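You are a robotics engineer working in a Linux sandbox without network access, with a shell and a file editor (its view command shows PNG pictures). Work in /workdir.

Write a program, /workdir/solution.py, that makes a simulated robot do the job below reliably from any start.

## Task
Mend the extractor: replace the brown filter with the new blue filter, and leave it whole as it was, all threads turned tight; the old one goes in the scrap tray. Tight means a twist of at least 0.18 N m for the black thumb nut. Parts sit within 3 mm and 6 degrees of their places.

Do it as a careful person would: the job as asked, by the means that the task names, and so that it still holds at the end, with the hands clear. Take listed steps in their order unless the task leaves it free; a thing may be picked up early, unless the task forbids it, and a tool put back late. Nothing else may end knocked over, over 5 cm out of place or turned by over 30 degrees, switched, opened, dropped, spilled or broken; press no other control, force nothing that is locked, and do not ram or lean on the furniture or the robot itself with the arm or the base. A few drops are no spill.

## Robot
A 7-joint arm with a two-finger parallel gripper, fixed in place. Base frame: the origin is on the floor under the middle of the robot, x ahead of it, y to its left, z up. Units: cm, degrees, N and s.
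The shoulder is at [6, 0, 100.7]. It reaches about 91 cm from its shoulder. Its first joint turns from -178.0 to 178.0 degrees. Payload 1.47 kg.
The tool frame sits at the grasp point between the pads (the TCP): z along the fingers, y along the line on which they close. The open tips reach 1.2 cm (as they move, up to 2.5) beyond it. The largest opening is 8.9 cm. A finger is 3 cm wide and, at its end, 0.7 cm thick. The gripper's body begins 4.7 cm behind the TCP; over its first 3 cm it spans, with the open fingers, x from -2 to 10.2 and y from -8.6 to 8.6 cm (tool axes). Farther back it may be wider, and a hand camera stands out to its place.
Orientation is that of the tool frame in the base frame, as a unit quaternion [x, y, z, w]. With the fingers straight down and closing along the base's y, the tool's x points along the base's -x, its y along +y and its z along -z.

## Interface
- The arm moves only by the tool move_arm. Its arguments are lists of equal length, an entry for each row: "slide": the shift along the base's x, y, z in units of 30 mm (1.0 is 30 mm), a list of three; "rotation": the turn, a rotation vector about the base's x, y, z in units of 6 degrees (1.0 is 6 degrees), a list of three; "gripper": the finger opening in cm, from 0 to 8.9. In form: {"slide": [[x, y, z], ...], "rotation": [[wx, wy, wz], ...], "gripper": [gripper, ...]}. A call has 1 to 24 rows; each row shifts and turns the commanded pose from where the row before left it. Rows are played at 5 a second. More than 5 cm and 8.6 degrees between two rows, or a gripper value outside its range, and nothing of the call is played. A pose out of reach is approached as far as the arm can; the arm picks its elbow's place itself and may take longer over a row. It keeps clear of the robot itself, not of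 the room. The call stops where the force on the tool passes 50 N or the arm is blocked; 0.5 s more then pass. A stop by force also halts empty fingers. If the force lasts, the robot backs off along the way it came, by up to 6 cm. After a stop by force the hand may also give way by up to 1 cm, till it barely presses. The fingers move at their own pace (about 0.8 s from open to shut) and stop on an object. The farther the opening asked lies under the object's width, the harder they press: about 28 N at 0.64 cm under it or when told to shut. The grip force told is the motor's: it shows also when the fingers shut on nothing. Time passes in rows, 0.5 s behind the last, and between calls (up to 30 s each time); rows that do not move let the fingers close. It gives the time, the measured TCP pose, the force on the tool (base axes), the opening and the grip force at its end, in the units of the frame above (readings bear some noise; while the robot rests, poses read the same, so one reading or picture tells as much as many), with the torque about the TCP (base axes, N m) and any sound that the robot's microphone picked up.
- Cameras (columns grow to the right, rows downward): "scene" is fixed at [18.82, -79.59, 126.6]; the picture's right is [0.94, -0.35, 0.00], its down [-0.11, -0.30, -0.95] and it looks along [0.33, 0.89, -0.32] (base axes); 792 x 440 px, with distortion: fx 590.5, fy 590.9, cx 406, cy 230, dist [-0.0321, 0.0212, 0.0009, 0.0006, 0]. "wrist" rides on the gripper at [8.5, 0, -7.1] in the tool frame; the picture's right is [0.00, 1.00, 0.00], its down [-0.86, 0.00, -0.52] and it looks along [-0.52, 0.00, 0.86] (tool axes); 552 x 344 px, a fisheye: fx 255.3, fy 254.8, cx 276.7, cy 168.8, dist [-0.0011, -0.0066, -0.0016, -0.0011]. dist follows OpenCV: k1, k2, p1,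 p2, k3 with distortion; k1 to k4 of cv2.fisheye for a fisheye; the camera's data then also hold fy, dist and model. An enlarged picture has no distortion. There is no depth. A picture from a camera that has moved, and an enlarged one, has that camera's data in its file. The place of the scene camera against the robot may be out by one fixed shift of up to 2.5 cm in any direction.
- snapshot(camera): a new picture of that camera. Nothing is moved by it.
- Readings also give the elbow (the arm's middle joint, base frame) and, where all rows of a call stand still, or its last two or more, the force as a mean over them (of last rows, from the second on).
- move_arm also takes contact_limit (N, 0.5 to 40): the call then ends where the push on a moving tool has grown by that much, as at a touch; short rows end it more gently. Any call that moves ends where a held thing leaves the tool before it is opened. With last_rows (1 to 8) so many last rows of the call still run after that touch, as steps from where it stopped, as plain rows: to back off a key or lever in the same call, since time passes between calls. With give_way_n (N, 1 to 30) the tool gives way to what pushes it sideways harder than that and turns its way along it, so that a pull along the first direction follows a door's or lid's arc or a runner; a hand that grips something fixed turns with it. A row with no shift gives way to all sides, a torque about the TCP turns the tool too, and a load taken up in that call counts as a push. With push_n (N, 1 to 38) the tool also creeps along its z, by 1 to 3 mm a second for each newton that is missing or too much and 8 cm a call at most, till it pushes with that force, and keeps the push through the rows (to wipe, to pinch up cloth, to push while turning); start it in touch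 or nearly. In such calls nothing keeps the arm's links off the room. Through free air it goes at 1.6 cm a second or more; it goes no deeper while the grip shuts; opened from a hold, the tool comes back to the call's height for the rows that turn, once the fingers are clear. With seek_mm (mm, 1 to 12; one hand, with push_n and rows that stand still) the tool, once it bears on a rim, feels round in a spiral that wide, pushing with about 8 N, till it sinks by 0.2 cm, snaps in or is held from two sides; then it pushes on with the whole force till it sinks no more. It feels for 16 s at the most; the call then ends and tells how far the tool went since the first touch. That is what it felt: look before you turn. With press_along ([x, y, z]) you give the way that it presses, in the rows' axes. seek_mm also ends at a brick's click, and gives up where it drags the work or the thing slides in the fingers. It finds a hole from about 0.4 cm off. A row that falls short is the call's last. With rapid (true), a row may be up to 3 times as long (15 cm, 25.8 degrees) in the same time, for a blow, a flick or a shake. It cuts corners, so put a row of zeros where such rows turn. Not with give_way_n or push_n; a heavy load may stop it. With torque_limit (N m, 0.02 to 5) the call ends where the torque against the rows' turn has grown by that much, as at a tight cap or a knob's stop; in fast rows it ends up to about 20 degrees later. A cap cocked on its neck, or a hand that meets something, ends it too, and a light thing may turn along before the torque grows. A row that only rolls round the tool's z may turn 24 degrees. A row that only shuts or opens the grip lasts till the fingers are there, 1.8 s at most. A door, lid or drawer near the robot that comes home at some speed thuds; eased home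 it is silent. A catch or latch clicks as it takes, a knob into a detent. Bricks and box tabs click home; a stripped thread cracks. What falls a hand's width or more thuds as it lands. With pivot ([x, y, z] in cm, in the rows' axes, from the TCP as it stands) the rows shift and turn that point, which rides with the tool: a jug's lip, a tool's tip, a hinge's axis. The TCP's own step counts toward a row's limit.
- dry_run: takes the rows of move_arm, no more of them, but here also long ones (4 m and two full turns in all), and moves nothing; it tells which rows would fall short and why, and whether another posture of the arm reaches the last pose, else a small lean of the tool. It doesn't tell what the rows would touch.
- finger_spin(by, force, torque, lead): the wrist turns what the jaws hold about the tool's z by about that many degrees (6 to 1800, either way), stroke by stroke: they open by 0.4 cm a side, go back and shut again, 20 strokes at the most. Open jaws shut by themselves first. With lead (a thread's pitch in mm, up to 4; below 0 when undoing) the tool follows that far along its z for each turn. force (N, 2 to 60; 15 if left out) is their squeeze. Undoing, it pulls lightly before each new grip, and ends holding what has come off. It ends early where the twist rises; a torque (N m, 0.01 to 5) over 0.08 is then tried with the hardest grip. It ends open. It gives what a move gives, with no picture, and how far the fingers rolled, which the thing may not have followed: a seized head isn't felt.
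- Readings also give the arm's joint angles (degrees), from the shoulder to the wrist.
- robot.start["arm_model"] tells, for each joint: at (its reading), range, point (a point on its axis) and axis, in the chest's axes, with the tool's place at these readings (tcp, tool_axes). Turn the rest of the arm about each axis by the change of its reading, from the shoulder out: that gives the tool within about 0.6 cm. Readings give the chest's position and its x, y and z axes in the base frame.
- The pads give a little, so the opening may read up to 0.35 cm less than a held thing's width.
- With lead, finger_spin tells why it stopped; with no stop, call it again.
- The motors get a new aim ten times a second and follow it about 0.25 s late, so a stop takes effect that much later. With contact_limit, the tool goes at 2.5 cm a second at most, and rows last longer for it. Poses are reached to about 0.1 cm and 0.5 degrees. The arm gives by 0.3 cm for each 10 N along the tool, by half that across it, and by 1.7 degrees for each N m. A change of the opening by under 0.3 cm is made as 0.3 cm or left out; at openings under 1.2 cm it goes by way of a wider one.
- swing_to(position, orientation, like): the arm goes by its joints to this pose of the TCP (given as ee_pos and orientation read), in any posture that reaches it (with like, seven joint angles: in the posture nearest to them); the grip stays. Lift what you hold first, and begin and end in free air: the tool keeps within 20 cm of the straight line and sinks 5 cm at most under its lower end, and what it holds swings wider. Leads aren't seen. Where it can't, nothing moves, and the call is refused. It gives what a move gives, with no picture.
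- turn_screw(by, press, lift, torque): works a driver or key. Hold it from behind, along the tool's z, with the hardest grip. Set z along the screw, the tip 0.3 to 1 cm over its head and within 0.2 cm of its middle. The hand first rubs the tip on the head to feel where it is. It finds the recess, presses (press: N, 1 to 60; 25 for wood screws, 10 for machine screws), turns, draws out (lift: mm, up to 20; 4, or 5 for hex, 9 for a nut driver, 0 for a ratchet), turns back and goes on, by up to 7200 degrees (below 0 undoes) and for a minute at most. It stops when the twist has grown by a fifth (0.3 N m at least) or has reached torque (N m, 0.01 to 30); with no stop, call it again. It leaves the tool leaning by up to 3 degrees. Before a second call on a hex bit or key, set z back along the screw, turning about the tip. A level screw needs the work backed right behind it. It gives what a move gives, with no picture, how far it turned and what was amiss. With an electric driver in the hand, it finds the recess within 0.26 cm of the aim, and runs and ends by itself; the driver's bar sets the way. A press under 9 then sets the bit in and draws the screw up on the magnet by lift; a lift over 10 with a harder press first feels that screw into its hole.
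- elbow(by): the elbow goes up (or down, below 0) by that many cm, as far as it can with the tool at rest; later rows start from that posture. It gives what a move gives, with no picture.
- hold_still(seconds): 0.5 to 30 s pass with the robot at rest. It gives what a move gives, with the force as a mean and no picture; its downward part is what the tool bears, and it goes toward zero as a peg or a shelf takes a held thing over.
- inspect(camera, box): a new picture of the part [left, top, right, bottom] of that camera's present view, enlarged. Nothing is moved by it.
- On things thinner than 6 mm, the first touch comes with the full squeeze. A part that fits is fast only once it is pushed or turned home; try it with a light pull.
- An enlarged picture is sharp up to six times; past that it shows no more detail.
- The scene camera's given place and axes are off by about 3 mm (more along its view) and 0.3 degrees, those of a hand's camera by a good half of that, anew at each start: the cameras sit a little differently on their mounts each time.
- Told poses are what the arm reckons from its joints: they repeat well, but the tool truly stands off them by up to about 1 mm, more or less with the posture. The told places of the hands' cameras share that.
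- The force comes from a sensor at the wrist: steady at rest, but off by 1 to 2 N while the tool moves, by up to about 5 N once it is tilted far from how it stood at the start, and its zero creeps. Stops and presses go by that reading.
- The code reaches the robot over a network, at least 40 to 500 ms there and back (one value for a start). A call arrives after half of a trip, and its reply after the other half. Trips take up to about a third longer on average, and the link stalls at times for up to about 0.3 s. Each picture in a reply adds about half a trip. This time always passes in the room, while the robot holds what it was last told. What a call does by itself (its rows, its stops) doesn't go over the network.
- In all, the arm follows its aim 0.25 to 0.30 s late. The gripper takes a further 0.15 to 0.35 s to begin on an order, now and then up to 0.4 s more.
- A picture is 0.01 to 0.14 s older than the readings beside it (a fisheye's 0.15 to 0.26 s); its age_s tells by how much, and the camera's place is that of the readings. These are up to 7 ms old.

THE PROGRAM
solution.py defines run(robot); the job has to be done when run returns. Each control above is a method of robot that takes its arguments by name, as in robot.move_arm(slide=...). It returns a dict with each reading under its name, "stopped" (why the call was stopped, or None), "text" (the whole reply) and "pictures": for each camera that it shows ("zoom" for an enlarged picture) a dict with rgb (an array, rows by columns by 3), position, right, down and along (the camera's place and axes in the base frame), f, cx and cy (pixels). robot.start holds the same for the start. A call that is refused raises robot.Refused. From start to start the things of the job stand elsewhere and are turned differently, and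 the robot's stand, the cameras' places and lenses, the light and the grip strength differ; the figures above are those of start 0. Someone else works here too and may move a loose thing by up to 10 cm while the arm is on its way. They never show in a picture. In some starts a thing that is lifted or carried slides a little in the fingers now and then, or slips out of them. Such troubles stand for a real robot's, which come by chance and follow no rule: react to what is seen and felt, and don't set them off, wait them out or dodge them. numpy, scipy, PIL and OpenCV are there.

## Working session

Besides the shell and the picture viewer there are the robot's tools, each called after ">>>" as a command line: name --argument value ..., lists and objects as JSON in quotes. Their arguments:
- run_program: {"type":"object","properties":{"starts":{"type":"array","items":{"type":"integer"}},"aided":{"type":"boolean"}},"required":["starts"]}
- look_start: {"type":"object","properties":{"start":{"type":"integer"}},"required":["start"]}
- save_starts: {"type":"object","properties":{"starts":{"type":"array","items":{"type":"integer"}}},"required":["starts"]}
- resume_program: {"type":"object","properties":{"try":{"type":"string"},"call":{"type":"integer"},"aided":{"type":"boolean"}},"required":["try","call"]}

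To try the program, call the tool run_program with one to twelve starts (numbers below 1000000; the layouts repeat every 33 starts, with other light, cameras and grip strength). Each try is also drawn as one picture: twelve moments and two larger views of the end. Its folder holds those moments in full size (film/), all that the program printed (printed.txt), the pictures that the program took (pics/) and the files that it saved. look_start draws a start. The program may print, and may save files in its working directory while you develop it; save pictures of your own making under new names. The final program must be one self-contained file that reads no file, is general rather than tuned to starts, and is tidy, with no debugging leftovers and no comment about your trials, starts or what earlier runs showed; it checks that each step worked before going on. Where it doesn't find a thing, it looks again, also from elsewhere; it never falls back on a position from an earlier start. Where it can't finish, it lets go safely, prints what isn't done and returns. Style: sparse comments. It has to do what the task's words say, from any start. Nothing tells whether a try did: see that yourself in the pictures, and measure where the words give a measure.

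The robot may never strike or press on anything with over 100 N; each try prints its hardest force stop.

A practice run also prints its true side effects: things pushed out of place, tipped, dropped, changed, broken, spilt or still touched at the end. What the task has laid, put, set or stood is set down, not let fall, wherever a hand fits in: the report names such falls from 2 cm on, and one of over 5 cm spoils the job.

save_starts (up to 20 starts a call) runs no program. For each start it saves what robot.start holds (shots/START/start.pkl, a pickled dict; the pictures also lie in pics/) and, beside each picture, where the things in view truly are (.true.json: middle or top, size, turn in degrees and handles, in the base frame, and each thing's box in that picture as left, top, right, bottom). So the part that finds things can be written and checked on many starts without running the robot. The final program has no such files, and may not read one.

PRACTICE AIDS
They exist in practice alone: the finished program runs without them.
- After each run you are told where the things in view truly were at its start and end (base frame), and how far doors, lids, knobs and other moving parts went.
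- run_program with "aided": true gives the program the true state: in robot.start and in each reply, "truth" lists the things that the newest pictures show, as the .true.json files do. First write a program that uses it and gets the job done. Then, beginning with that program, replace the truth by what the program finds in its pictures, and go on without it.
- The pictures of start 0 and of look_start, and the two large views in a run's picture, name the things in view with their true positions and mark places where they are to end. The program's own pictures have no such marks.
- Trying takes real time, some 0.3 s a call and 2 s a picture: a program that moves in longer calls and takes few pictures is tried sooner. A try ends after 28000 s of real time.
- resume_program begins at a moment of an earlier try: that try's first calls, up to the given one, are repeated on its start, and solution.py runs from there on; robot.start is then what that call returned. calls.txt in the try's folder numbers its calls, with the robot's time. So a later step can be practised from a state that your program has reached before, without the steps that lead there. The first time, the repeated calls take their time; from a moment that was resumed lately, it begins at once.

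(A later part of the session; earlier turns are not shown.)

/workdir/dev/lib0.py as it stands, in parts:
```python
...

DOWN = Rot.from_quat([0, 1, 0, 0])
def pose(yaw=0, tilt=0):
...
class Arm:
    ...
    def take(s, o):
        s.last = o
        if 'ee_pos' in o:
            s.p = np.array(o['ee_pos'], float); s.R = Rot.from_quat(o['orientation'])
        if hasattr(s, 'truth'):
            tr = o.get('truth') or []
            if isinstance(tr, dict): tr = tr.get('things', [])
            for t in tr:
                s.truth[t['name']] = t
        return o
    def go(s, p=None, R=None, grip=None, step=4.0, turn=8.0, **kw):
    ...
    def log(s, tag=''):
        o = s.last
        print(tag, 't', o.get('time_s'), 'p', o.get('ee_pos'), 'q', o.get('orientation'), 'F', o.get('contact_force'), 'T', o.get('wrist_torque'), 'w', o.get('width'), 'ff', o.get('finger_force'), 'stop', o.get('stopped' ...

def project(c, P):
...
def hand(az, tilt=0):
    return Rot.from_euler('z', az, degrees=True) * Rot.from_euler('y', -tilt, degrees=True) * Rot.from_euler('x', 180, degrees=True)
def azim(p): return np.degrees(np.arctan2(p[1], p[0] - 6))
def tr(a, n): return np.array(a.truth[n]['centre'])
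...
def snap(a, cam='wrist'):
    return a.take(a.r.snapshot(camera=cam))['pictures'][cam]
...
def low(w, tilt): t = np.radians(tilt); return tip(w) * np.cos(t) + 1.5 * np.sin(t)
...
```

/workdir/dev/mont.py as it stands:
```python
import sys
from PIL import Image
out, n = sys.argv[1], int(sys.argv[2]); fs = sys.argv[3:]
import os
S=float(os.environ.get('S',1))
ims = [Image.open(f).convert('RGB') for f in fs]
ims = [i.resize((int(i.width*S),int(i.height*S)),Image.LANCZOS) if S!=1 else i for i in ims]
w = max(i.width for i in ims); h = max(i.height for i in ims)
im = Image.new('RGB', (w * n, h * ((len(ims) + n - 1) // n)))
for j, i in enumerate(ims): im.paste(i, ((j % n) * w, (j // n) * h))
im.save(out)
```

```bash
cd /workdir; R=$(ls -d runs/* | tail -1); echo $R; cut -c1-170 $R/printed.txt | grep -v ^zoom | head -70; tail -3 $R/calls.txt; ls $R/pics/*zoom.png
```

```text
runs/006_start0
step t 280.3 p [57.51, 25.39, 88.98] q [0.929, 0.22, 0.29, -0.07] F [0.3, 0.5, -14.6] T [-0.04, -0.01, -0.02] w 0.56 ff 27.6 stop None
step t 281.4 p [57.46, 25.56, 88.04] q [0.929, 0.217, 0.293, -0.066] F [0.2, 0.7, -14.6] T [-0.06, 0.0, -0.04] w 0.56 ff 27.2 stop None
step t 282.6 p [57.49, 25.47, 86.98] q [0.929, 0.217, 0.292, -0.07] F [0.3, 0.4, -14.8] T [-0.03, -0.01, -0.02] w 0.56 ff 27.7 stop None
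step t 283.6 p [57.58, 25.44, 85.95] q [0.929, 0.216, 0.293, -0.069] F [0.3, 0.0, -14.5] T [-0.04, -0.04, -0.01] w 0.56 ff 26.8 stop None
step t 284.6 p [57.68, 25.66, 85.4] q [0.927, 0.22, 0.294, -0.071] F [2.7, -0.3, -8.5] T [-0.09, 0.11, -0.01] w 0.56 ff 27.4 stop None
step t 285.8 p [58.01, 25.83, 85.19] q [0.925, 0.217, 0.304, -0.07] F [7.5, 3.6, 2.7] T [-0.07, 0.04, -0.05] w 0.56 ff 27.5 stop None
step t 287.9 p [58.0, 25.84, 85.16] q [0.923, 0.218, 0.309, -0.073] F [-1.3, -0.7, -10.4] T [-0.06, -0.09, -0.04] w 0.56 ff 27.4 stop stopped in row 5: the arm was blocke
step t 290.0 p [58.0, 25.84, 85.16] q [0.924, 0.216, 0.308, -0.072] F [-8.7, -2.9, 30.3] T [-0.21, 0.23, -0.01] w 0.56 ff 26.9 stop None
     blue filter [49.8, 61.9, 75.7] -83.0 0
     white fume extractor [57.7, 25.7, 81.3] -56.0 0
     blue filter [49.8, 61.9, 75.7] -83.0 0
tilt 35, lowest 78.97 t 302.0 p [57.52, 25.37, 81.34] q [0.929, 0.217, 0.293, -0.068] F [-0.1, 0.7, 0.3] T [-0.07, -0.01, -0.04] w 7.16 ff 0.0 stop stopped in row 14: the
tilt 40, lowest 79.00 t 309.0 p [57.43, 25.44, 81.37] q [0.916, 0.214, 0.332, -0.077] F [0.2, 0.3, 0.4] T [-0.05, 0.01, -0.03] w 7.16 ff 0.4 stop stopped in row 14: the f
tilt 45, lowest 78.99 t 315.7 p [57.46, 25.49, 81.35] q [0.899, 0.212, 0.373, -0.089] F [0.2, 0.7, 0.0] T [-0.08, -0.02, -0.07] w 7.16 ff 0.2 stop stopped in row 14: the 
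tilt 50, lowest 79.00 t 322.6 p [57.49, 25.52, 81.33] q [0.882, 0.208, 0.412, -0.097] F [0.1, 1.0, 0.1] T [-0.08, -0.02, -0.09] w 7.16 ff 0.0 stop stopped in row 14: the 
upright t 329.3 p [57.52, 25.48, 83.91] q [0.974, 0.227, 0.002, -0.001] F [0.2, -0.3, -0.4] T [0.06, 0.03, 0.02] w 7.16 ff 0.0 stop stopped in row 9: the force on the too
shut pleated paper filter t 340.3 p [55.22, 43.93, 76.63] q [0.934, 0.357, 0.002, 0.001] F [0.6, -0.1, 6.3] T [0.02, 0.02, 0.01] w 3.04 ff 18.5 stop None
     pleated paper filter [54.3, 45.9, 75.2] -29.0 0
in t 347.5 p [57.43, 25.62, 88.69] q [0.974, 0.227, -0.002, -0.001] F [-1.4, 1.5, 0.1] T [0.07, 0.04, 0.01] w 3.04 ff 19.5 stop stopped in row 12: the force on the tool c
seek t 364.7 p [57.31, 25.75, 88.42] q [0.975, 0.221, 0.001, -0.002] F [-2.4, 6.6, 5.6] T [0.03, 0.03, 0.02] w 3.04 ff 19.2 stop None
stops so far: 1
     pleated paper filter [54.3, 45.9, 75.2] -29.0 0
     white fume extractor [57.6, 25.6, 81.3] -55.0 0
     pleated paper filter [54.3, 45.9, 75.2] -29.0 0
shut green felt filter t 374.9 p [43.2, 38.96, 76.48] q [0.92, 0.392, -0.001, 0.001] F [-0.1, -0.2, -0.2] T [0.02, -0.04, 0.01] w 5.51 ff 27.5 stop None
     green felt filter [57.7, 25.5, 89.9] -53.0 0
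in t 380.6 p [57.6, 25.51, 90.9] q [0.974, 0.226, 0.0, 0.0] F [-0.5, 0.9, -0.1] T [0.07, 0.03, 0.0] w 5.48 ff 27.6 stop stopped in row 5: the force on the tool changed by
seek t 387.6 p [57.58, 25.72, 84.65] q [0.974, 0.227, 0.001, 0.0] F [0.1, -0.4, 0.4] T [0.07, 0.02, -0.01] w 5.48 ff 27.4 stop stopped in row 4: it sank and bears again, 
stops so far: 1
stopped in row 4: it sank and bears again, or is held from two sides; the commanded pose is now the measured one
     green felt filter [57.6, 25.7, 83.0] -53.0 0
     white fume extractor [57.5, 25.7, 81.3] -55.0 0
     green felt filter [57.6, 25.7, 83.0] -53.0 0
shut grey filter cover t 396.1 p [41.08, 28.06, 76.42] q [0.944, 0.331, 0.0, -0.002] F [0.1, -0.4, -0.3] T [0.06, 0.0, 0.0] w 5.71 ff 27.8 stop None
     grey filter cover [57.8, 25.5, 89.6] -55.0 0
in t 402.1 p [57.83, 25.5, 90.96] q [0.974, 0.228, 0.001, 0.001] F [-0.1, -0.5, 0.0] T [0.06, 0.02, 0.0] w 5.71 ff 28.2 stop stopped in row 5: the force on the tool chang
seek t 409.2 p [57.52, 25.67, 86.23] q [0.974, 0.225, 0.0, -0.002] F [0.0, -0.4, 0.0] T [0.03, 0.02, -0.01] w 5.71 ff 28.2 stop stopped in row 4: it sank and bears again,
stops so far: 1
stopped in row 4: it sank and bears again, or is held from two sides; the commanded pose is now the measured one
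     grey filter cover [57.5, 25.7, 84.4] -56.0 0
     white fume extractor [57.5, 25.7, 81.3] -55.0 0
     grey filter cover [57.6, 25.7, 84.3] -56.0 0
shut black thumb nut t 418.6 p [40.09, 15.98, 77.02] q [0.976, 0.217, -0.002, -0.001] F [0.1, -0.5, -0.5] T [0.06, 0.0, 0.01] w 2.9 ff 27.9 stop None
     black thumb nut [57.5, 25.5, 90.1] 128.0 1
touch t 425.0 p [57.54, 25.58, 91.43] q [0.973, 0.229, -0.001, -0.002] F [0.4, 0.0, -0.4] T [0.11, 0.03, 0.01] w 2.87 ff 27.7 stop stopped in row 7: the force on the tool
     black thumb nut [57.5, 25.5, 89.2] 131.0 0
119.7554783821106
186 422.9 s snapshot
187 425.0 s move_arm
188 425.1 s snapshot
runs/006_start0/pics/128_zoom.png
```

```bash
cd /workdir; R=runs/006_start0; ls $R/pics/*.png $R/film; grep -n "" $R/calls.txt | sed -n 135,160p | cut -c1-120; python3 dev/mont.py v/a.png 3 $R/pics/1[4-7]*wrist.png
```

```text
runs/006_start0/pics/126_wrist.png
runs/006_start0/pics/127_scene.png
runs/006_start0/pics/128_zoom.png
runs/006_start0/pics/162_wrist.png
runs/006_start0/pics/166_wrist.png
runs/006_start0/pics/169_wrist.png
runs/006_start0/pics/177_wrist.png
runs/006_start0/pics/181_wrist.png
runs/006_start0/pics/184_wrist.png
runs/006_start0/pics/192_wrist.png
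runs/006_start0/pics/196_wrist.png
runs/006_start0/pics/199_wrist.png
runs/006_start0/pics/207_wrist.png
runs/006_start0/pics/209_wrist.png

runs/006_start0/film:
00_200s.png
01_211s.png
02_236s.png
03_248s.png
04_262s.png
05_277s.png
06_309s.png
07_326s.png
08_344s.png
09_365s.png
10_409s.png
11_425s.png
135:135 329.3 s move_arm
136:136 330.5 s move_arm
137:137 332.4 s move_arm
138:138 333.8 s move_arm
139:139 334.7 s move_arm
140:140 340.3 s move_arm
141:141 341.9 s move_arm
142:142 343.5 s move_arm
143:143 344.4 s move_arm
144:144 344.4 s snapshot
145:145 347.5 s move_arm
146:146 364.7 s move_arm
147:147 364.8 s snapshot
148:148 367.1 s move_arm
149:149 368.1 s move_arm
150:150 368.2 s snapshot
151:151 370.2 s move_arm
152:152 371.8 s move_arm
153:153 372.6 s move_arm
154:154 374.9 s move_arm
155:155 376.5 s move_arm
156:156 378.1 s move_arm
157:157 378.9 s move_arm
158:158 379.0 s snapshot
159:159 380.6 s move_arm
160:160 387.6 s move_arm
```

View /workdir/runs/006_start0/film.png

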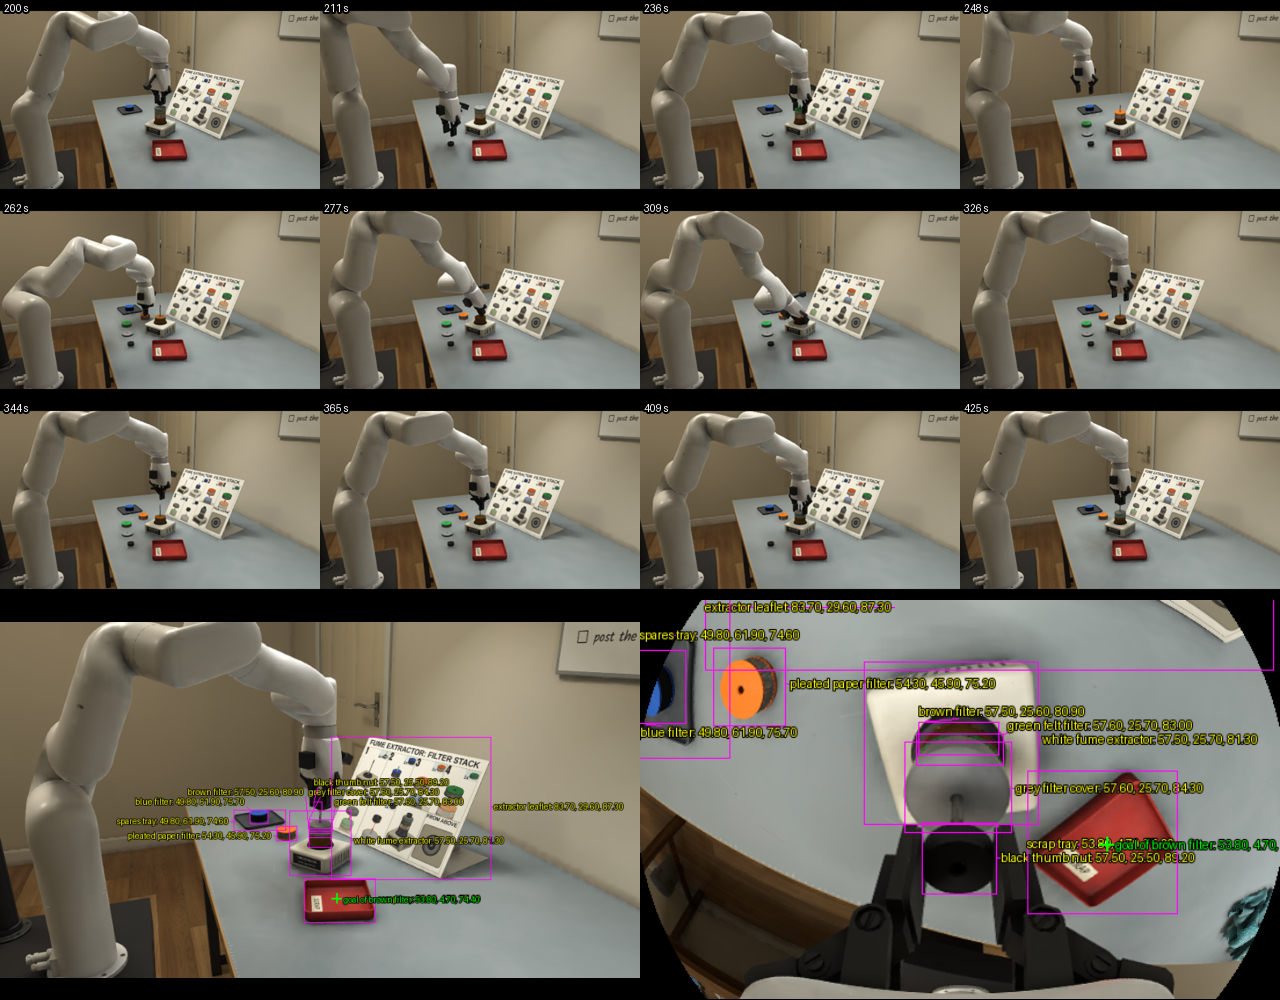

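View /workdir/v/a.png

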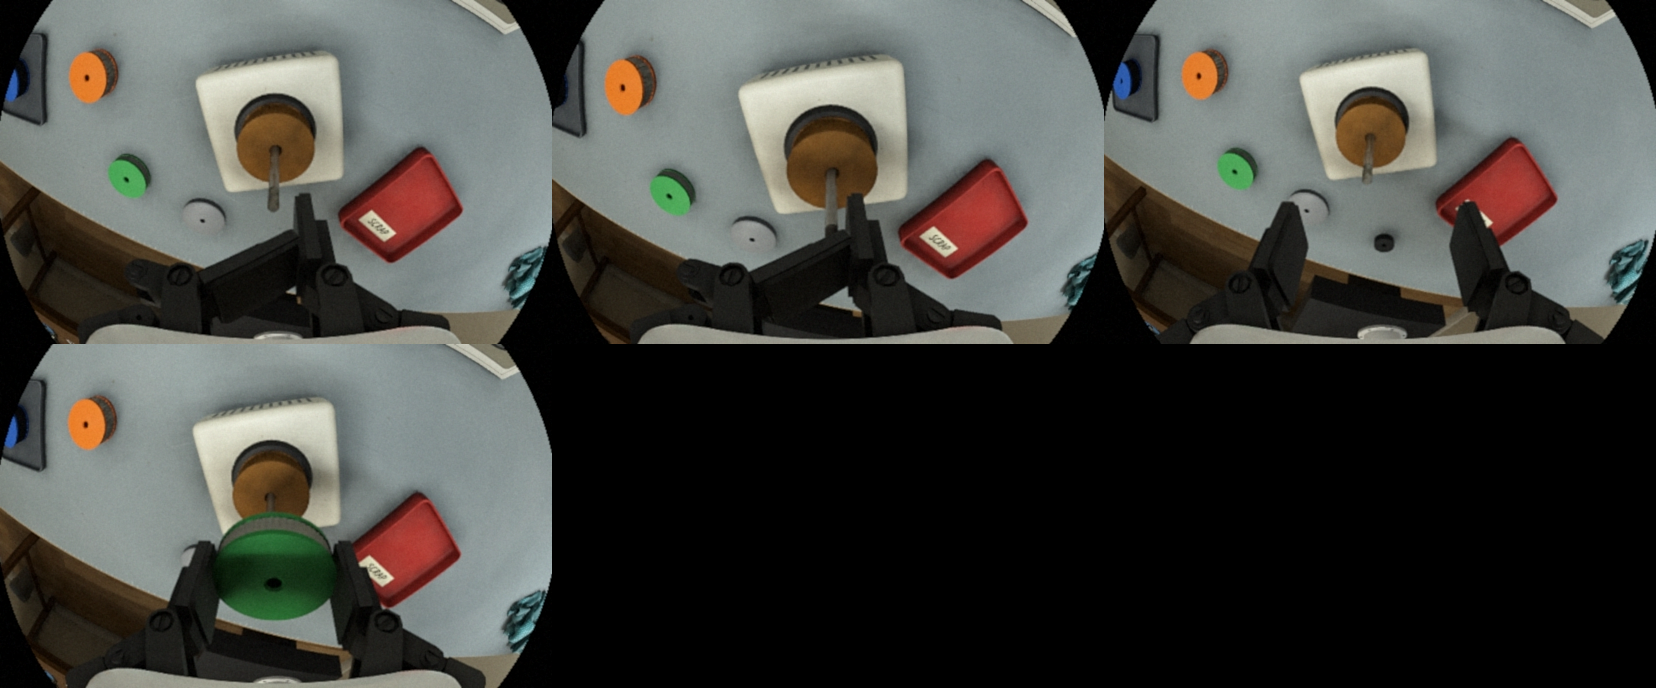

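```bash
cd /workdir; cat > dev/e5.py <<'EOF'

def camera_now(a, c0, p0, R0):
    c = dict(c0); D = a.R * R0.inv()
    c['position'] = a.p + D.apply(c0['position'] - p0)
    for k in ('right','down','along'): c[k] = D.apply(c0[k])
    return c
def run(robot):
    t0=time.time()
    a = Arm(robot); c0=robot.start['pictures']['wrist']; p0=a.p.copy(); R0=a.R
    D=[]
    def keep(tag, c):
        D.append((tag, {k:v for k,v in c.items()}, a.p.copy(), a.R.as_quat(), a.last['width'], dict(a.truth))); pickle.dump(D, open('data.pkl','wb'))
    def zm(tag, P, rad):
        c = camera_now(a, c0, p0, R0); u, v = project(c, P)[0]; h = c['f'] * rad / np.linalg.norm(np.array(P) - c['position'])
        box = [int(max(0, u - h)), int(max(0, v - h)), int(min(552, u + h)), int(min(344, v + h))]
        keep(tag, robot.inspect(camera='wrist', box=box)['pictures']['zoom'])
    a.go(grip=0)
    az=30; R=hand(az,30); u=lambda az: np.array([np.cos(np.radians(az)),np.sin(np.radians(az)),0])
    a.take(robot.swing_to(position=([6,0,112]+54*u(az)).tolist(), orientation=R.as_quat().tolist(), like=[az, 0, 0, 100, 0, 60, 0])); a.log('swing'); print(a.last['joint angles'])
    keep('survey', snap(a))
    E = tr(a,'white fume extractor'); B = tr(a,'blue filter'); az=azim(E)
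    a.go([E[0],E[1],106]-u(az)*2, hand(az,30)); a.log('above'); keep('above', snap(a))
    a.go([E[0],E[1],94], hand(az,30), grip=8.9); a.log('tilted'); zm('tilted',[E[0],E[1],86],6)
    for d in (0,-90,90):
        a.go([E[0],E[1],92.5], hand(az+d)); a.log('cal'); print(a.last['joint angles']); zm('cal',[E[0],E[1],85.5],6)
    a.go([E[0],E[1],97]-3*u(az), hand(az,35))
    r=np.hypot(B[0]-6,B[1])
    for t in (35,40,45,50,55,60):
        z=74.8+low(5.6,t); s,c=np.sin(np.radians(t)),np.cos(np.radians(t))
        d=np.hypot(r-7.6*c-24.7*s, z-7.6*s+24.7*c-100.7)
        o=robot.dry_run(slide=[((np.array([B[0],B[1],z])-a.p)/3).tolist()], rotation=[(np.degrees((hand(azim(B),t)*a.R.inv()).as_rotvec())/6).tolist()], gripper=[8.9])
        print(t, round(r,1), round(d,2), o['text'][-250:].replace('\n',' | '))
        if d<63.5: break
    print(time.time()-t0)
EOF
cat dev/lib0.py dev/e5.py > solution.py
```

```text
(no output)
```

>>> run_program --starts '[1,4,8,11,13,14,20,26,29,30,31,32]' --aided true

```text
start 1: the program crashed; ended at 7 s after 3 calls; force stops 0; side effects: none; picture: runs/007_start1/film.png
truly, at the start (base frame, cm): white fume extractor middle [57.9, 22.4, 81.3], turned -89.0 degrees; blue filter middle [49.1, 46.2, 75.7], turned -106.0 degrees; pleated paper filter middle [57.9, 22.4, 83.4], turned -89.0 degrees; green felt filter middle [57.9, 22.4, 85.4], turned -89.0 degrees; grey filter cover middle [57.9, 22.4, 86.7], turned -89.0 degrees; black thumb nut middle [57.9, 22.4, 88.1], turned -89.0 degrees; brown filter middle [57.9, 22.4, 80.9], turned -89.0 degrees; scrap tray top [49.8, -2.3, 74.4], turned -99.0 degrees; scrap tray middle [49.8, -2.3, 75.2], turned -99.0 degrees
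truly, at the end (base frame, cm): white fume extractor middle [57.9, 22.4, 81.3], turned -89.0 degrees; blue filter middle [49.1, 46.2, 75.7], turned -106.0 degrees; pleated paper filter middle [57.9, 22.4, 83.4], turned -89.0 degrees; green felt filter middle [57.9, 22.4, 85.4], turned -89.0 degrees; grey filter cover middle [57.9, 22.4, 86.7], turned -89.0 degrees; black thumb nut middle [57.9, 22.4, 88.1], turned -89.0 degrees; brown filter middle [57.9, 22.4, 80.9], turned -89.0 degrees; scrap tray top [49.8, -2.3, 74.4], turned -99.0 degrees; extractor leaflet middle [78.7, 28.4, 87.3], turned -90.0 degrees; spares tray middle [49.1, 46.2, 74.6], turned -106.0 degrees
swing t 5.7 p [52.76, 27.0, 111.99] q [0.934, 0.248, 0.25, -0.068] F [0.2, 0.1, 0.0] T [0.0, 0.0, 0.01] w 0.0 ff 22.5 stop None
[31.4, -10.2, -1.3, 114.4, -0.3, 45.8, 0.5]
Traceback (most recent call last):
  File "solution.py", line 101, in run
    keep('survey', snap(a))
    ~~~~^^^^^^^^^^^^^^^^^^^
  File "solution.py", line 93, in keep
    D.append((tag, {k:v for k,v in c.items()}, a.p.copy(), a.R.as_quat(), a.last['width'], dict(a.truth))); pickle.dump(D, open('data.pkl','wb'))
                                                                          ~~~~~~^^^^^^^^^
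KeyError: 'width'

start 4: the program crashed; ended at 5 s after 3 calls; force stops 0; side effects: none; picture: runs/007_start4/film.png
truly, at the start (base frame, cm): white fume extractor middle [48.1, 41.4, 81.3], turned -146.0 degrees; blue filter middle [52.9, 62.6, 75.7], turned -81.0 degrees; pleated paper filter middle [48.1, 41.4, 83.4], turned -146.0 degrees; green felt filter middle [48.1, 41.4, 85.4], turned -146.0 degrees; grey filter cover middle [48.1, 41.4, 86.7], turned -146.0 degrees; black thumb nut middle [48.1, 41.4, 88.1], turned -146.0 degrees; brown filter middle [48.1, 41.4, 80.9], turned -146.0 degrees; scrap tray top [55.3, 7.8, 74.4], turned -95.0 degrees
truly, at the end (base frame, cm): white fume extractor middle [48.1, 41.4, 81.3], turned -146.0 degrees; blue filter middle [52.9, 62.6, 75.7], turned -81.0 degrees; pleated paper filter middle [48.1, 41.4, 83.4], turned -146.0 degrees; green felt filter middle [48.1, 41.4, 85.4], turned -146.0 degrees; grey filter cover middle [48.1, 41.4, 86.7], turned -146.0 degrees; black thumb nut middle [48.1, 41.4, 88.1], turned -146.0 degrees; brown filter middle [48.1, 41.4, 80.9], turned -146.0 degrees; scrap tray top [55.3, 7.8, 74.4], turned -95.0 degrees; extractor leaflet middle [79.4, 40.1, 87.3], turned -93.0 degrees; scrap tray middle [55.3, 7.8, 75.2], turned -95.0 degrees
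swing t 4.7 p [52.87, 26.93, 111.96] q [0.933, 0.247, 0.25, -0.069] F [-0.3, 0.1, -0.2] T [0.01, -0.06, -0.03] w 0.0 ff 22.4 stop None
[30.3, -10.2, -0.4, 114.6, 0.2, 45.5, 0.1]
Traceback (most recent call last):
  File "solution.py", line 101, in run
    keep('survey', snap(a))
    ~~~~^^^^^^^^^^^^^^^^^^^
  File "solution.py", line 93, in keep
    D.append((tag, {k:v for k,v in c.items()}, a.p.copy(), a.R.as_quat(), a.last['width'], dict(a.truth))); pickle.dump(D, open('data.pkl','wb'))
                                                                          ~~~~~~^^^^^^^^^
KeyError: 'width'

start 8: the program crashed; ended at 6 s after 3 calls; force stops 0; side effects: none; picture: runs/007_start8/film.png
truly, at the start (base frame, cm): white fume extractor middle [41.4, 24.2, 81.3], turned -75.0 degrees; blue filter middle [53.9, 46.6, 75.7], turned -107.0 degrees; pleated paper filter middle [41.4, 24.2, 83.4], turned -75.0 degrees; green felt filter middle [41.4, 24.2, 85.4], turned -75.0 degrees; grey filter cover middle [41.4, 24.2, 86.7], turned -75.0 degrees; black thumb nut middle [41.4, 24.2, 88.1], turned -75.0 degrees; brown filter middle [41.4, 24.2, 80.9], turned -75.0 degrees; scrap tray top [50.2, -4.8, 74.4], turned -64.0 degrees
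truly, at the end (base frame, cm): white fume extractor middle [41.4, 24.2, 81.3], turned -75.0 degrees; blue filter middle [53.9, 46.6, 75.7], turned -107.0 degrees; pleated paper filter middle [41.4, 24.2, 83.4], turned -75.0 degrees; green felt filter middle [41.4, 24.2, 85.4], turned -75.0 degrees; grey filter cover middle [41.4, 24.2, 86.7], turned -75.0 degrees; black thumb nut middle [41.4, 24.2, 88.1], turned -75.0 degrees; brown filter middle [41.4, 24.2, 80.9], turned -75.0 degrees; scrap tray top [50.2, -4.8, 74.4], turned -64.0 degrees; spares tray middle [53.9, 46.6, 74.6], turned -107.0 degrees; extractor leaflet middle [82.4, 12.8, 87.3], turned -93.0 degrees
swing t 5.1 p [52.81, 26.97, 112.05] q [0.933, 0.25, 0.248, -0.067] F [0.7, -0.1, 0.1] T [0.0, 0.1, 0.01] w 0.0 ff 22.5 stop None
[30.4, -10.0, -0.4, 114.0, 0.0, 46.3, 0.0]
Traceback (most recent call last):
  File "solution.py", line 101, in run
    keep('survey', snap(a))
    ~~~~^^^^^^^^^^^^^^^^^^^
  File "solution.py", line 93, in keep
    D.append((tag, {k:v for k,v in c.items()}, a.p.copy(), a.R.as_quat(), a.last['width'], dict(a.truth))); pickle.dump(D, open('data.pkl','wb'))
                                                                          ~~~~~~^^^^^^^^^
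KeyError: 'width'

start 11: the program crashed; ended at 6 s after 3 calls; force stops 0; side effects: none; picture: runs/007_start11/film.png
truly, at the start (base frame, cm): white fume extractor middle [66.1, 30.8, 81.3], turned -131.0 degrees; blue filter middle [62.3, 56.3, 75.7], turned -87.0 degrees; pleated paper filter middle [66.1, 30.8, 83.4], turned -131.0 degrees; green felt filter middle [66.1, 30.8, 85.4], turned -131.0 degrees; grey filter cover middle [66.1, 30.8, 86.7], turned -131.0 degrees; black thumb nut middle [66.1, 30.8, 88.1], turned -131.0 degrees; brown filter middle [66.1, 30.8, 80.9], turned -131.0 degrees; scrap tray top [64.1, 7.2, 74.4], turned -98.0 degrees
truly, at the end (base frame, cm): white fume extractor middle [66.1, 30.8, 81.3], turned -131.0 degrees; blue filter middle [62.3, 56.3, 75.7], turned -87.0 degrees; pleated paper filter middle [66.1, 30.8, 83.4], turned -131.0 degrees; green felt filter middle [66.1, 30.8, 85.4], turned -131.0 degrees; grey filter cover middle [66.1, 30.8, 86.7], turned -131.0 degrees; black thumb nut middle [66.1, 30.8, 88.1], turned -131.0 degrees; brown filter middle [66.1, 30.8, 80.9], turned -131.0 degrees; scrap tray top [64.1, 7.2, 74.4], turned -98.0 degrees; scrap tray middle [64.1, 7.2, 75.2], turned -98.0 degrees
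swing t 5.3 p [52.75, 27.05, 111.99] q [0.933, 0.249, 0.251, -0.065] F [1.3, 0.6, -1.4] T [0.0, 0.06, 0.01] w 0.0 ff 22.6 stop None
[28.7, -10.2, 1.3, 114.4, -0.1, 45.8, 0.2]
Traceback (most recent call last):
  File "solution.py", line 101, in run
    keep('survey', snap(a))
    ~~~~^^^^^^^^^^^^^^^^^^^
  File "solution.py", line 93, in keep
    D.append((tag, {k:v for k,v in c.items()}, a.p.copy(), a.R.as_quat(), a.last['width'], dict(a.truth))); pickle.dump(D, open('data.pkl','wb'))
                                                                          ~~~~~~^^^^^^^^^
KeyError: 'width'

start 13: the program crashed; ended at 6 s after 3 calls; force stops 0; side effects: none; picture: runs/007_start13/film.png
truly, at the start (base frame, cm): white fume extractor middle [49.3, 25.4, 81.3], turned -72.0 degrees; blue filter middle [53.3, 57.5, 75.7], turned -79.0 degrees; pleated paper filter middle [49.3, 25.4, 83.4], turned -72.0 degrees; green felt filter middle [49.3, 25.4, 85.4], turned -72.0 degrees; grey filter cover middle [49.3, 25.4, 86.7], turned -72.0 degrees; black thumb nut middle [49.3, 25.4, 88.1], turned -72.0 degrees; brown filter middle [49.3, 25.4, 80.9], turned -72.0 degrees; scrap tray top [52.0, 1.3, 74.4], turned -116.0 degrees; scrap tray middle [52.0, 1.3, 75.2], turned -116.0 degrees
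truly, at the end (base frame, cm): white fume extractor middle [49.3, 25.4, 81.3], turned -72.0 degrees; blue filter middle [53.3, 57.5, 75.7], turned -79.0 degrees; pleated paper filter middle [49.3, 25.4, 83.4], turned -72.0 degrees; green felt filter middle [49.3, 25.4, 85.4], turned -72.0 degrees; grey filter cover middle [49.3, 25.4, 86.7], turned -72.0 degrees; black thumb nut middle [49.3, 25.4, 88.1], turned -72.0 degrees; brown filter middle [49.3, 25.4, 80.9], turned -72.0 degrees; scrap tray top [52.0, 1.3, 74.4], turned -116.0 degrees; extractor leaflet middle [82.8, 18.7, 87.3], turned -87.0 degrees
swing t 5.6 p [52.76, 27.05, 112.02] q [0.932, 0.252, 0.25, -0.067] F [0.1, 0.2, 0.6] T [-0.05, 0.06, -0.01] w 0.0 ff 22.7 stop None
[27.5, -10.1, 2.4, 114.3, 0.6, 45.9, -0.7]
Traceback (most recent call last):
  File "solution.py", line 101, in run
    keep('survey', snap(a))
    ~~~~^^^^^^^^^^^^^^^^^^^
  File "solution.py", line 93, in keep
    D.append((tag, {k:v for k,v in c.items()}, a.p.copy(), a.R.as_quat(), a.last['width'], dict(a.truth))); pickle.dump(D, open('data.pkl','wb'))
                                                                          ~~~~~~^^^^^^^^^
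KeyError: 'width'

start 14: the program crashed; ended at 5 s after 3 calls; force stops 0; side effects: none; picture: runs/007_start14/film.png
truly, at the start (base frame, cm): white fume extractor middle [61.8, 37.0, 81.3], turned -84.0 degrees; blue filter middle [52.3, 72.5, 75.7], turned -61.0 degrees; pleated paper filter middle [61.8, 37.0, 83.4], turned -84.0 degrees; green felt filter middle [61.8, 37.0, 85.4], turned -84.0 degrees; grey filter cover middle [61.8, 37.0, 86.7], turned -84.0 degrees; black thumb nut middle [61.8, 37.0, 88.1], turned -84.0 degrees; brown filter middle [61.8, 37.0, 80.9], turned -84.0 degrees; scrap tray top [51.3, 18.3, 74.4], turned -102.0 degrees
truly, at the end (base frame, cm): white fume extractor middle [61.8, 37.0, 81.3], turned -84.0 degrees; blue filter middle [52.3, 72.5, 75.7], turned -61.0 degrees; pleated paper filter middle [61.8, 37.0, 83.4], turned -84.0 degrees; green felt filter middle [61.8, 37.0, 85.4], turned -84.0 degrees; grey filter cover middle [61.8, 37.0, 86.7], turned -84.0 degrees; black thumb nut middle [61.8, 37.0, 88.1], turned -84.0 degrees; brown filter middle [61.8, 37.0, 80.9], turned -84.0 degrees; scrap tray top [51.3, 18.3, 74.4], turned -102.0 degrees; scrap tray middle [51.3, 18.3, 75.2], turned -102.0 degrees
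swing t 4.7 p [52.75, 26.97, 112.01] q [0.933, 0.251, 0.249, -0.065] F [0.5, 0.5, 0.3] T [-0.05, 0.04, -0.03] w 0.0 ff 22.8 stop None
[28.8, -10.2, 1.1, 114.3, 0.1, 46.0, -0.1]
Traceback (most recent call last):
  File "solution.py", line 101, in run
    keep('survey', snap(a))
    ~~~~^^^^^^^^^^^^^^^^^^^
  File "solution.py", line 93, in keep
    D.append((tag, {k:v for k,v in c.items()}, a.p.copy(), a.R.as_quat(), a.last['width'], dict(a.truth))); pickle.dump(D, open('data.pkl','wb'))
                                                                          ~~~~~~^^^^^^^^^
KeyError: 'width'

start 20: the program crashed; ended at 5 s after 3 calls; force stops 0; side effects: none; picture: runs/007_start20/film.png
truly, at the start (base frame, cm): white fume extractor middle [57.2, 21.0, 81.3], turned -156.0 degrees; blue filter middle [52.5, 51.9, 75.7], turned -110.0 degrees; pleated paper filter middle [57.2, 21.0, 83.4], turned -156.0 degrees; green felt filter middle [57.2, 21.0, 85.4], turned -156.0 degrees; grey filter cover middle [57.2, 21.0, 86.7], turned -156.0 degrees; black thumb nut middle [57.2, 21.0, 88.1], turned -156.0 degrees; brown filter middle [57.2, 21.0, 80.9], turned -156.0 degrees; scrap tray top [51.6, 3.7, 74.4], turned -87.0 degrees; scrap tray middle [51.6, 3.7, 75.2], turned -87.0 degrees
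truly, at the end (base frame, cm): white fume extractor middle [57.2, 21.0, 81.3], turned -156.0 degrees; blue filter middle [52.5, 51.9, 75.7], turned -110.0 degrees; pleated paper filter middle [57.2, 21.0, 83.4], turned -156.0 degrees; green felt filter middle [57.2, 21.0, 85.4], turned -156.0 degrees; grey filter cover middle [57.2, 21.0, 86.7], turned -156.0 degrees; black thumb nut middle [57.2, 21.0, 88.1], turned -156.0 degrees; brown filter middle [57.2, 21.0, 80.9], turned -156.0 degrees; scrap tray top [51.6, 3.7, 74.4], turned -87.0 degrees; extractor leaflet middle [80.0, 16.8, 87.3], turned -88.0 degrees; scrap tray middle [51.6, 3.7, 75.2], turned -87.0 degrees
swing t 5.2 p [52.81, 27.03, 112.0] q [0.934, 0.248, 0.249, -0.066] F [0.7, -0.2, 1.0] T [-0.02, 0.15, 0.04] w 0.0 ff 18.5 stop None
[29.7, -10.1, 0.3, 114.2, -0.1, 45.9, 0.3]
Traceback (most recent call last):
  File "solution.py", line 101, in run
    keep('survey', snap(a))
    ~~~~^^^^^^^^^^^^^^^^^^^
  File "solution.py", line 93, in keep
    D.append((tag, {k:v for k,v in c.items()}, a.p.copy(), a.R.as_quat(), a.last['width'], dict(a.truth))); pickle.dump(D, open('data.pkl','wb'))
                                                                          ~~~~~~^^^^^^^^^
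KeyError: 'width'

start 26: the program crashed; ended at 5 s after 3 calls; force stops 0; side effects: none; picture: runs/007_start26/film.png
truly, at the start (base frame, cm): white fume extractor middle [41.2, 25.3, 81.3], turned -83.0 degrees; blue filter middle [49.3, 57.6, 75.7], turned -59.0 degrees; pleated paper filter middle [41.2, 25.3, 83.4], turned -83.0 degrees; green felt filter middle [41.2, 25.3, 85.4], turned -83.0 degrees; grey filter cover middle [41.2, 25.3, 86.7], turned -83.0 degrees; black thumb nut middle [41.2, 25.3, 88.1], turned -83.0 degrees; brown filter middle [41.2, 25.3, 80.9], turned -83.0 degrees; scrap tray top [50.4, 7.2, 74.4], turned -87.0 degrees; spares tray middle [49.3, 57.6, 74.6], turned -59.0 degrees; scrap tray middle [50.4, 7.2, 75.2], turned -87.0 degrees
truly, at the end (base frame, cm): white fume extractor middle [41.2, 25.3, 81.3], turned -83.0 degrees; blue filter middle [49.3, 57.6, 75.7], turned -59.0 degrees; pleated paper filter middle [41.2, 25.3, 83.4], turned -83.0 degrees; green felt filter middle [41.2, 25.3, 85.4], turned -83.0 degrees; grey filter cover middle [41.2, 25.3, 86.7], turned -83.0 degrees; black thumb nut middle [41.2, 25.3, 88.1], turned -83.0 degrees; brown filter middle [41.2, 25.3, 80.9], turned -83.0 degrees; scrap tray top [50.4, 7.2, 74.4], turned -87.0 degrees; extractor leaflet middle [77.5, 24.5, 87.3], turned -86.0 degrees; scrap tray middle [50.4, 7.2, 75.2], turned -87.0 degrees
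swing t 5.0 p [52.78, 26.99, 112.01] q [0.933, 0.25, 0.249, -0.067] F [0.4, -0.1, 0.2] T [0.02, 0.07, 0.04] w 0.0 ff 22.3 stop None
[31.4, -10.1, -1.3, 114.3, -0.3, 45.9, 0.2]
Traceback (most recent call last):
  File "solution.py", line 101, in run
    keep('survey', snap(a))
    ~~~~^^^^^^^^^^^^^^^^^^^
  File "solution.py", line 93, in keep
    D.append((tag, {k:v for k,v in c.items()}, a.p.copy(), a.R.as_quat(), a.last['width'], dict(a.truth))); pickle.dump(D, open('data.pkl','wb'))
                                                                          ~~~~~~^^^^^^^^^
KeyError: 'width'

start 29: the program crashed; ended at 5 s after 3 calls; force stops 0; side effects: none; picture: runs/007_start29/film.png
truly, at the start (base frame, cm): white fume extractor middle [70.6, 26.2, 81.3], turned -126.0 degrees; blue filter middle [63.6, 62.6, 75.7], turned -96.0 degrees; pleated paper filter middle [70.6, 26.2, 83.4], turned -126.0 degrees; green felt filter middle [70.6, 26.2, 85.4], turned -126.0 degrees; grey filter cover middle [70.6, 26.2, 86.7], turned -126.0 degrees; black thumb nut middle [70.6, 26.2, 88.1], turned -126.0 degrees; brown filter middle [70.6, 26.2, 80.9], turned -126.0 degrees; scrap tray top [63.2, 7.8, 74.4], turned -92.0 degrees
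truly, at the end (base frame, cm): white fume extractor middle [70.6, 26.2, 81.3], turned -126.0 degrees; blue filter middle [63.6, 62.6, 75.7], turned -96.0 degrees; pleated paper filter middle [70.6, 26.2, 83.4], turned -126.0 degrees; green felt filter middle [70.6, 26.2, 85.4], turned -126.0 degrees; grey filter cover middle [70.6, 26.2, 86.7], turned -126.0 degrees; black thumb nut middle [70.6, 26.2, 88.1], turned -126.0 degrees; brown filter middle [70.6, 26.2, 80.9], turned -126.0 degrees; scrap tray top [63.2, 7.8, 74.4], turned -92.0 degrees; scrap tray middle [63.2, 7.8, 75.2], turned -92.0 degrees
swing t 5.1 p [52.76, 26.97, 112.0] q [0.933, 0.249, 0.249, -0.067] F [0.1, -1.3, -0.6] T [0.2, -0.01, 0.09] w 0.0 ff 22.9 stop None
[32.5, -10.2, -2.4, 114.3, -0.7, 46.0, 0.5]
Traceback (most recent call last):
  File "solution.py", line 101, in run
    keep('survey', snap(a))
    ~~~~^^^^^^^^^^^^^^^^^^^
  File "solution.py", line 93, in keep
    D.append((tag, {k:v for k,v in c.items()}, a.p.copy(), a.R.as_quat(), a.last['width'], dict(a.truth))); pickle.dump(D, open('data.pkl','wb'))
                                                                          ~~~~~~^^^^^^^^^
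KeyError: 'width'

start 30: the program crashed; ended at 5 s after 3 calls; force stops 0; side effects: none; picture: runs/007_start30/film.png
truly, at the start (base frame, cm): white fume extractor middle [42.7, 47.1, 81.3], turned -61.0 degrees; blue filter middle [49.8, 65.0, 75.7], turned -111.0 degrees; pleated paper filter middle [42.7, 47.1, 83.4], turned -61.0 degrees; green felt filter middle [42.7, 47.1, 85.4], turned -61.0 degrees; grey filter cover middle [42.7, 47.1, 86.7], turned -61.0 degrees; black thumb nut middle [42.7, 47.1, 88.1], turned -61.0 degrees; brown filter middle [42.7, 47.1, 80.9], turned -61.0 degrees; scrap tray top [48.0, 13.4, 74.4], turned -103.0 degrees
truly, at the end (base frame, cm): white fume extractor middle [42.7, 47.1, 81.3], turned -61.0 degrees; blue filter middle [49.8, 65.0, 75.7], turned -111.0 degrees; pleated paper filter middle [42.7, 47.1, 83.4], turned -61.0 degrees; green felt filter middle [42.7, 47.1, 85.4], turned -61.0 degrees; grey filter cover middle [42.7, 47.1, 86.7], turned -61.0 degrees; black thumb nut middle [42.7, 47.1, 88.1], turned -61.0 degrees; brown filter middle [42.7, 47.1, 80.9], turned -61.0 degrees; scrap tray top [48.0, 13.4, 74.4], turned -103.0 degrees; extractor leaflet middle [77.7, 30.7, 87.3], turned -108.0 degrees; scrap tray middle [48.0, 13.4, 75.2], turned -103.0 degrees
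swing t 4.7 p [52.79, 26.99, 111.95] q [0.933, 0.251, 0.25, -0.068] F [0.5, -0.4, 0.4] T [0.03, 0.09, 0.04] w 0.0 ff 22.3 stop None
[29.8, -10.2, 0.1, 114.5, 0.2, 45.6, -0.3]
Traceback (most recent call last):
  File "solution.py", line 101, in run
    keep('survey', snap(a))
    ~~~~^^^^^^^^^^^^^^^^^^^
  File "solution.py", line 93, in keep
    D.append((tag, {k:v for k,v in c.items()}, a.p.copy(), a.R.as_quat(), a.last['width'], dict(a.truth))); pickle.dump(D, open('data.pkl','wb'))
                                                                          ~~~~~~^^^^^^^^^
KeyError: 'width'

start 31: the program crashed; ended at 6 s after 3 calls; force stops 0; side effects: none; picture: runs/007_start31/film.png
truly, at the start (base frame, cm): white fume extractor middle [58.2, 45.5, 81.3], turned -97.0 degrees; blue filter middle [63.4, 63.1, 75.7], turned -59.0 degrees; pleated paper filter middle [58.2, 45.5, 83.4], turned -97.0 degrees; green felt filter middle [58.2, 45.5, 85.4], turned -97.0 degrees; grey filter cover middle [58.2, 45.5, 86.7], turned -97.0 degrees; black thumb nut middle [58.2, 45.5, 88.1], turned -97.0 degrees; brown filter middle [58.2, 45.5, 80.9], turned -97.0 degrees; scrap tray top [59.1, 13.2, 74.4], turned -88.0 degrees; scrap tray middle [59.1, 13.2, 75.2], turned -88.0 degrees
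truly, at the end (base frame, cm): white fume extractor middle [58.2, 45.5, 81.3], turned -97.0 degrees; blue filter middle [63.4, 63.1, 75.7], turned -59.0 degrees; pleated paper filter middle [58.2, 45.5, 83.4], turned -97.0 degrees; green felt filter middle [58.2, 45.5, 85.4], turned -97.0 degrees; grey filter cover middle [58.2, 45.5, 86.7], turned -97.0 degrees; black thumb nut middle [58.2, 45.5, 88.1], turned -97.0 degrees; brown filter middle [58.2, 45.5, 80.9], turned -97.0 degrees; scrap tray top [59.1, 13.2, 74.4], turned -88.0 degrees; scrap tray middle [59.1, 13.2, 75.2], turned -88.0 degrees
swing t 5.7 p [52.75, 27.03, 111.97] q [0.933, 0.25, 0.25, -0.065] F [-0.2, 1.0, 0.5] T [-0.14, 0.0, -0.07] w 0.0 ff 23.1 stop None
[31.1, -10.2, -0.9, 114.4, -0.6, 45.8, 0.5]
Traceback (most recent call last):
  File "solution.py", line 101, in run
    keep('survey', snap(a))
    ~~~~^^^^^^^^^^^^^^^^^^^
  File "solution.py", line 93, in keep
    D.append((tag, {k:v for k,v in c.items()}, a.p.copy(), a.R.as_quat(), a.last['width'], dict(a.truth))); pickle.dump(D, open('data.pkl','wb'))
                                                                          ~~~~~~^^^^^^^^^
KeyError: 'width'

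start 32: the program crashed; ended at 6 s after 3 calls; force stops 0; side effects: none; picture: runs/007_start32/film.png
truly, at the start (base frame, cm): white fume extractor middle [48.1, 22.6, 81.3], turned -44.0 degrees; blue filter middle [48.8, 51.2, 75.7], turned -61.0 degrees; pleated paper filter middle [48.1, 22.6, 83.4], turned -44.0 degrees; green felt filter middle [48.1, 22.6, 85.4], turned -44.0 degrees; grey filter cover middle [48.1, 22.6, 86.7], turned -44.0 degrees; black thumb nut middle [48.1, 22.6, 88.1], turned -44.0 degrees; brown filter middle [48.1, 22.6, 80.9], turned -44.0 degrees; scrap tray top [50.9, 0.2, 74.4], turned -74.0 degrees; scrap tray middle [50.9, 0.2, 75.2], turned -74.0 degrees; extractor leaflet middle [83.0, 14.2, 87.3], turned -89.0 degrees
truly, at the end (base frame, cm): white fume extractor middle [48.1, 22.6, 81.3], turned -44.0 degrees; blue filter middle [48.8, 51.2, 75.7], turned -61.0 degrees; pleated paper filter middle [48.1, 22.6, 83.4], turned -44.0 degrees; green felt filter middle [48.1, 22.6, 85.4], turned -44.0 degrees; grey filter cover middle [48.1, 22.6, 86.7], turned -44.0 degrees; black thumb nut middle [48.1, 22.6, 88.1], turned -44.0 degrees; brown filter middle [48.1, 22.6, 80.9], turned -44.0 degrees; scrap tray top [50.9, 0.2, 74.4], turned -74.0 degrees; extractor leaflet middle [83.0, 14.2, 87.3], turned -89.0 degrees; spares tray middle [48.8, 51.2, 74.6], turned -61.0 degrees
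swing t 5.7 p [52.75, 27.01, 111.99] q [0.934, 0.25, 0.249, -0.065] F [0.4, -0.1, -0.1] T [0.01, 0.05, 0.01] w 0.0 ff 18.4 stop None
[31.7, -10.1, -1.5, 114.2, -0.7, 46.1, 0.6]
Traceback (most recent call last):
  File "solution.py", line 101, in run
    keep('survey', snap(a))
    ~~~~^^^^^^^^^^^^^^^^^^^
  File "solution.py", line 93, in keep
    D.append((tag, {k:v for k,v in c.items()}, a.p.copy(), a.R.as_quat(), a.last['width'], dict(a.truth))); pickle.dump(D, open('data.pkl','wb'))
                                                                          ~~~~~~^^^^^^^^^
KeyError: 'width'
```

```bash
cd /workdir; python3 - <<'EOF'
s=open('dev/lib0.py').read()
s=s.replace("        s.last = o\n","        s.last = {**getattr(s,'last',{}), **o}\n")
s=s.replace("DOWN = Rot","_log = open('log.txt','w')\nimport builtins\ndef print(*a): builtins.print(*a, file=_log, flush=True)\nDOWN = Rot",1)
open('dev/lib0.py','w').write(s)
EOF
cat dev/lib0.py dev/e5.py > solution.py
```

```text
(no output)
```

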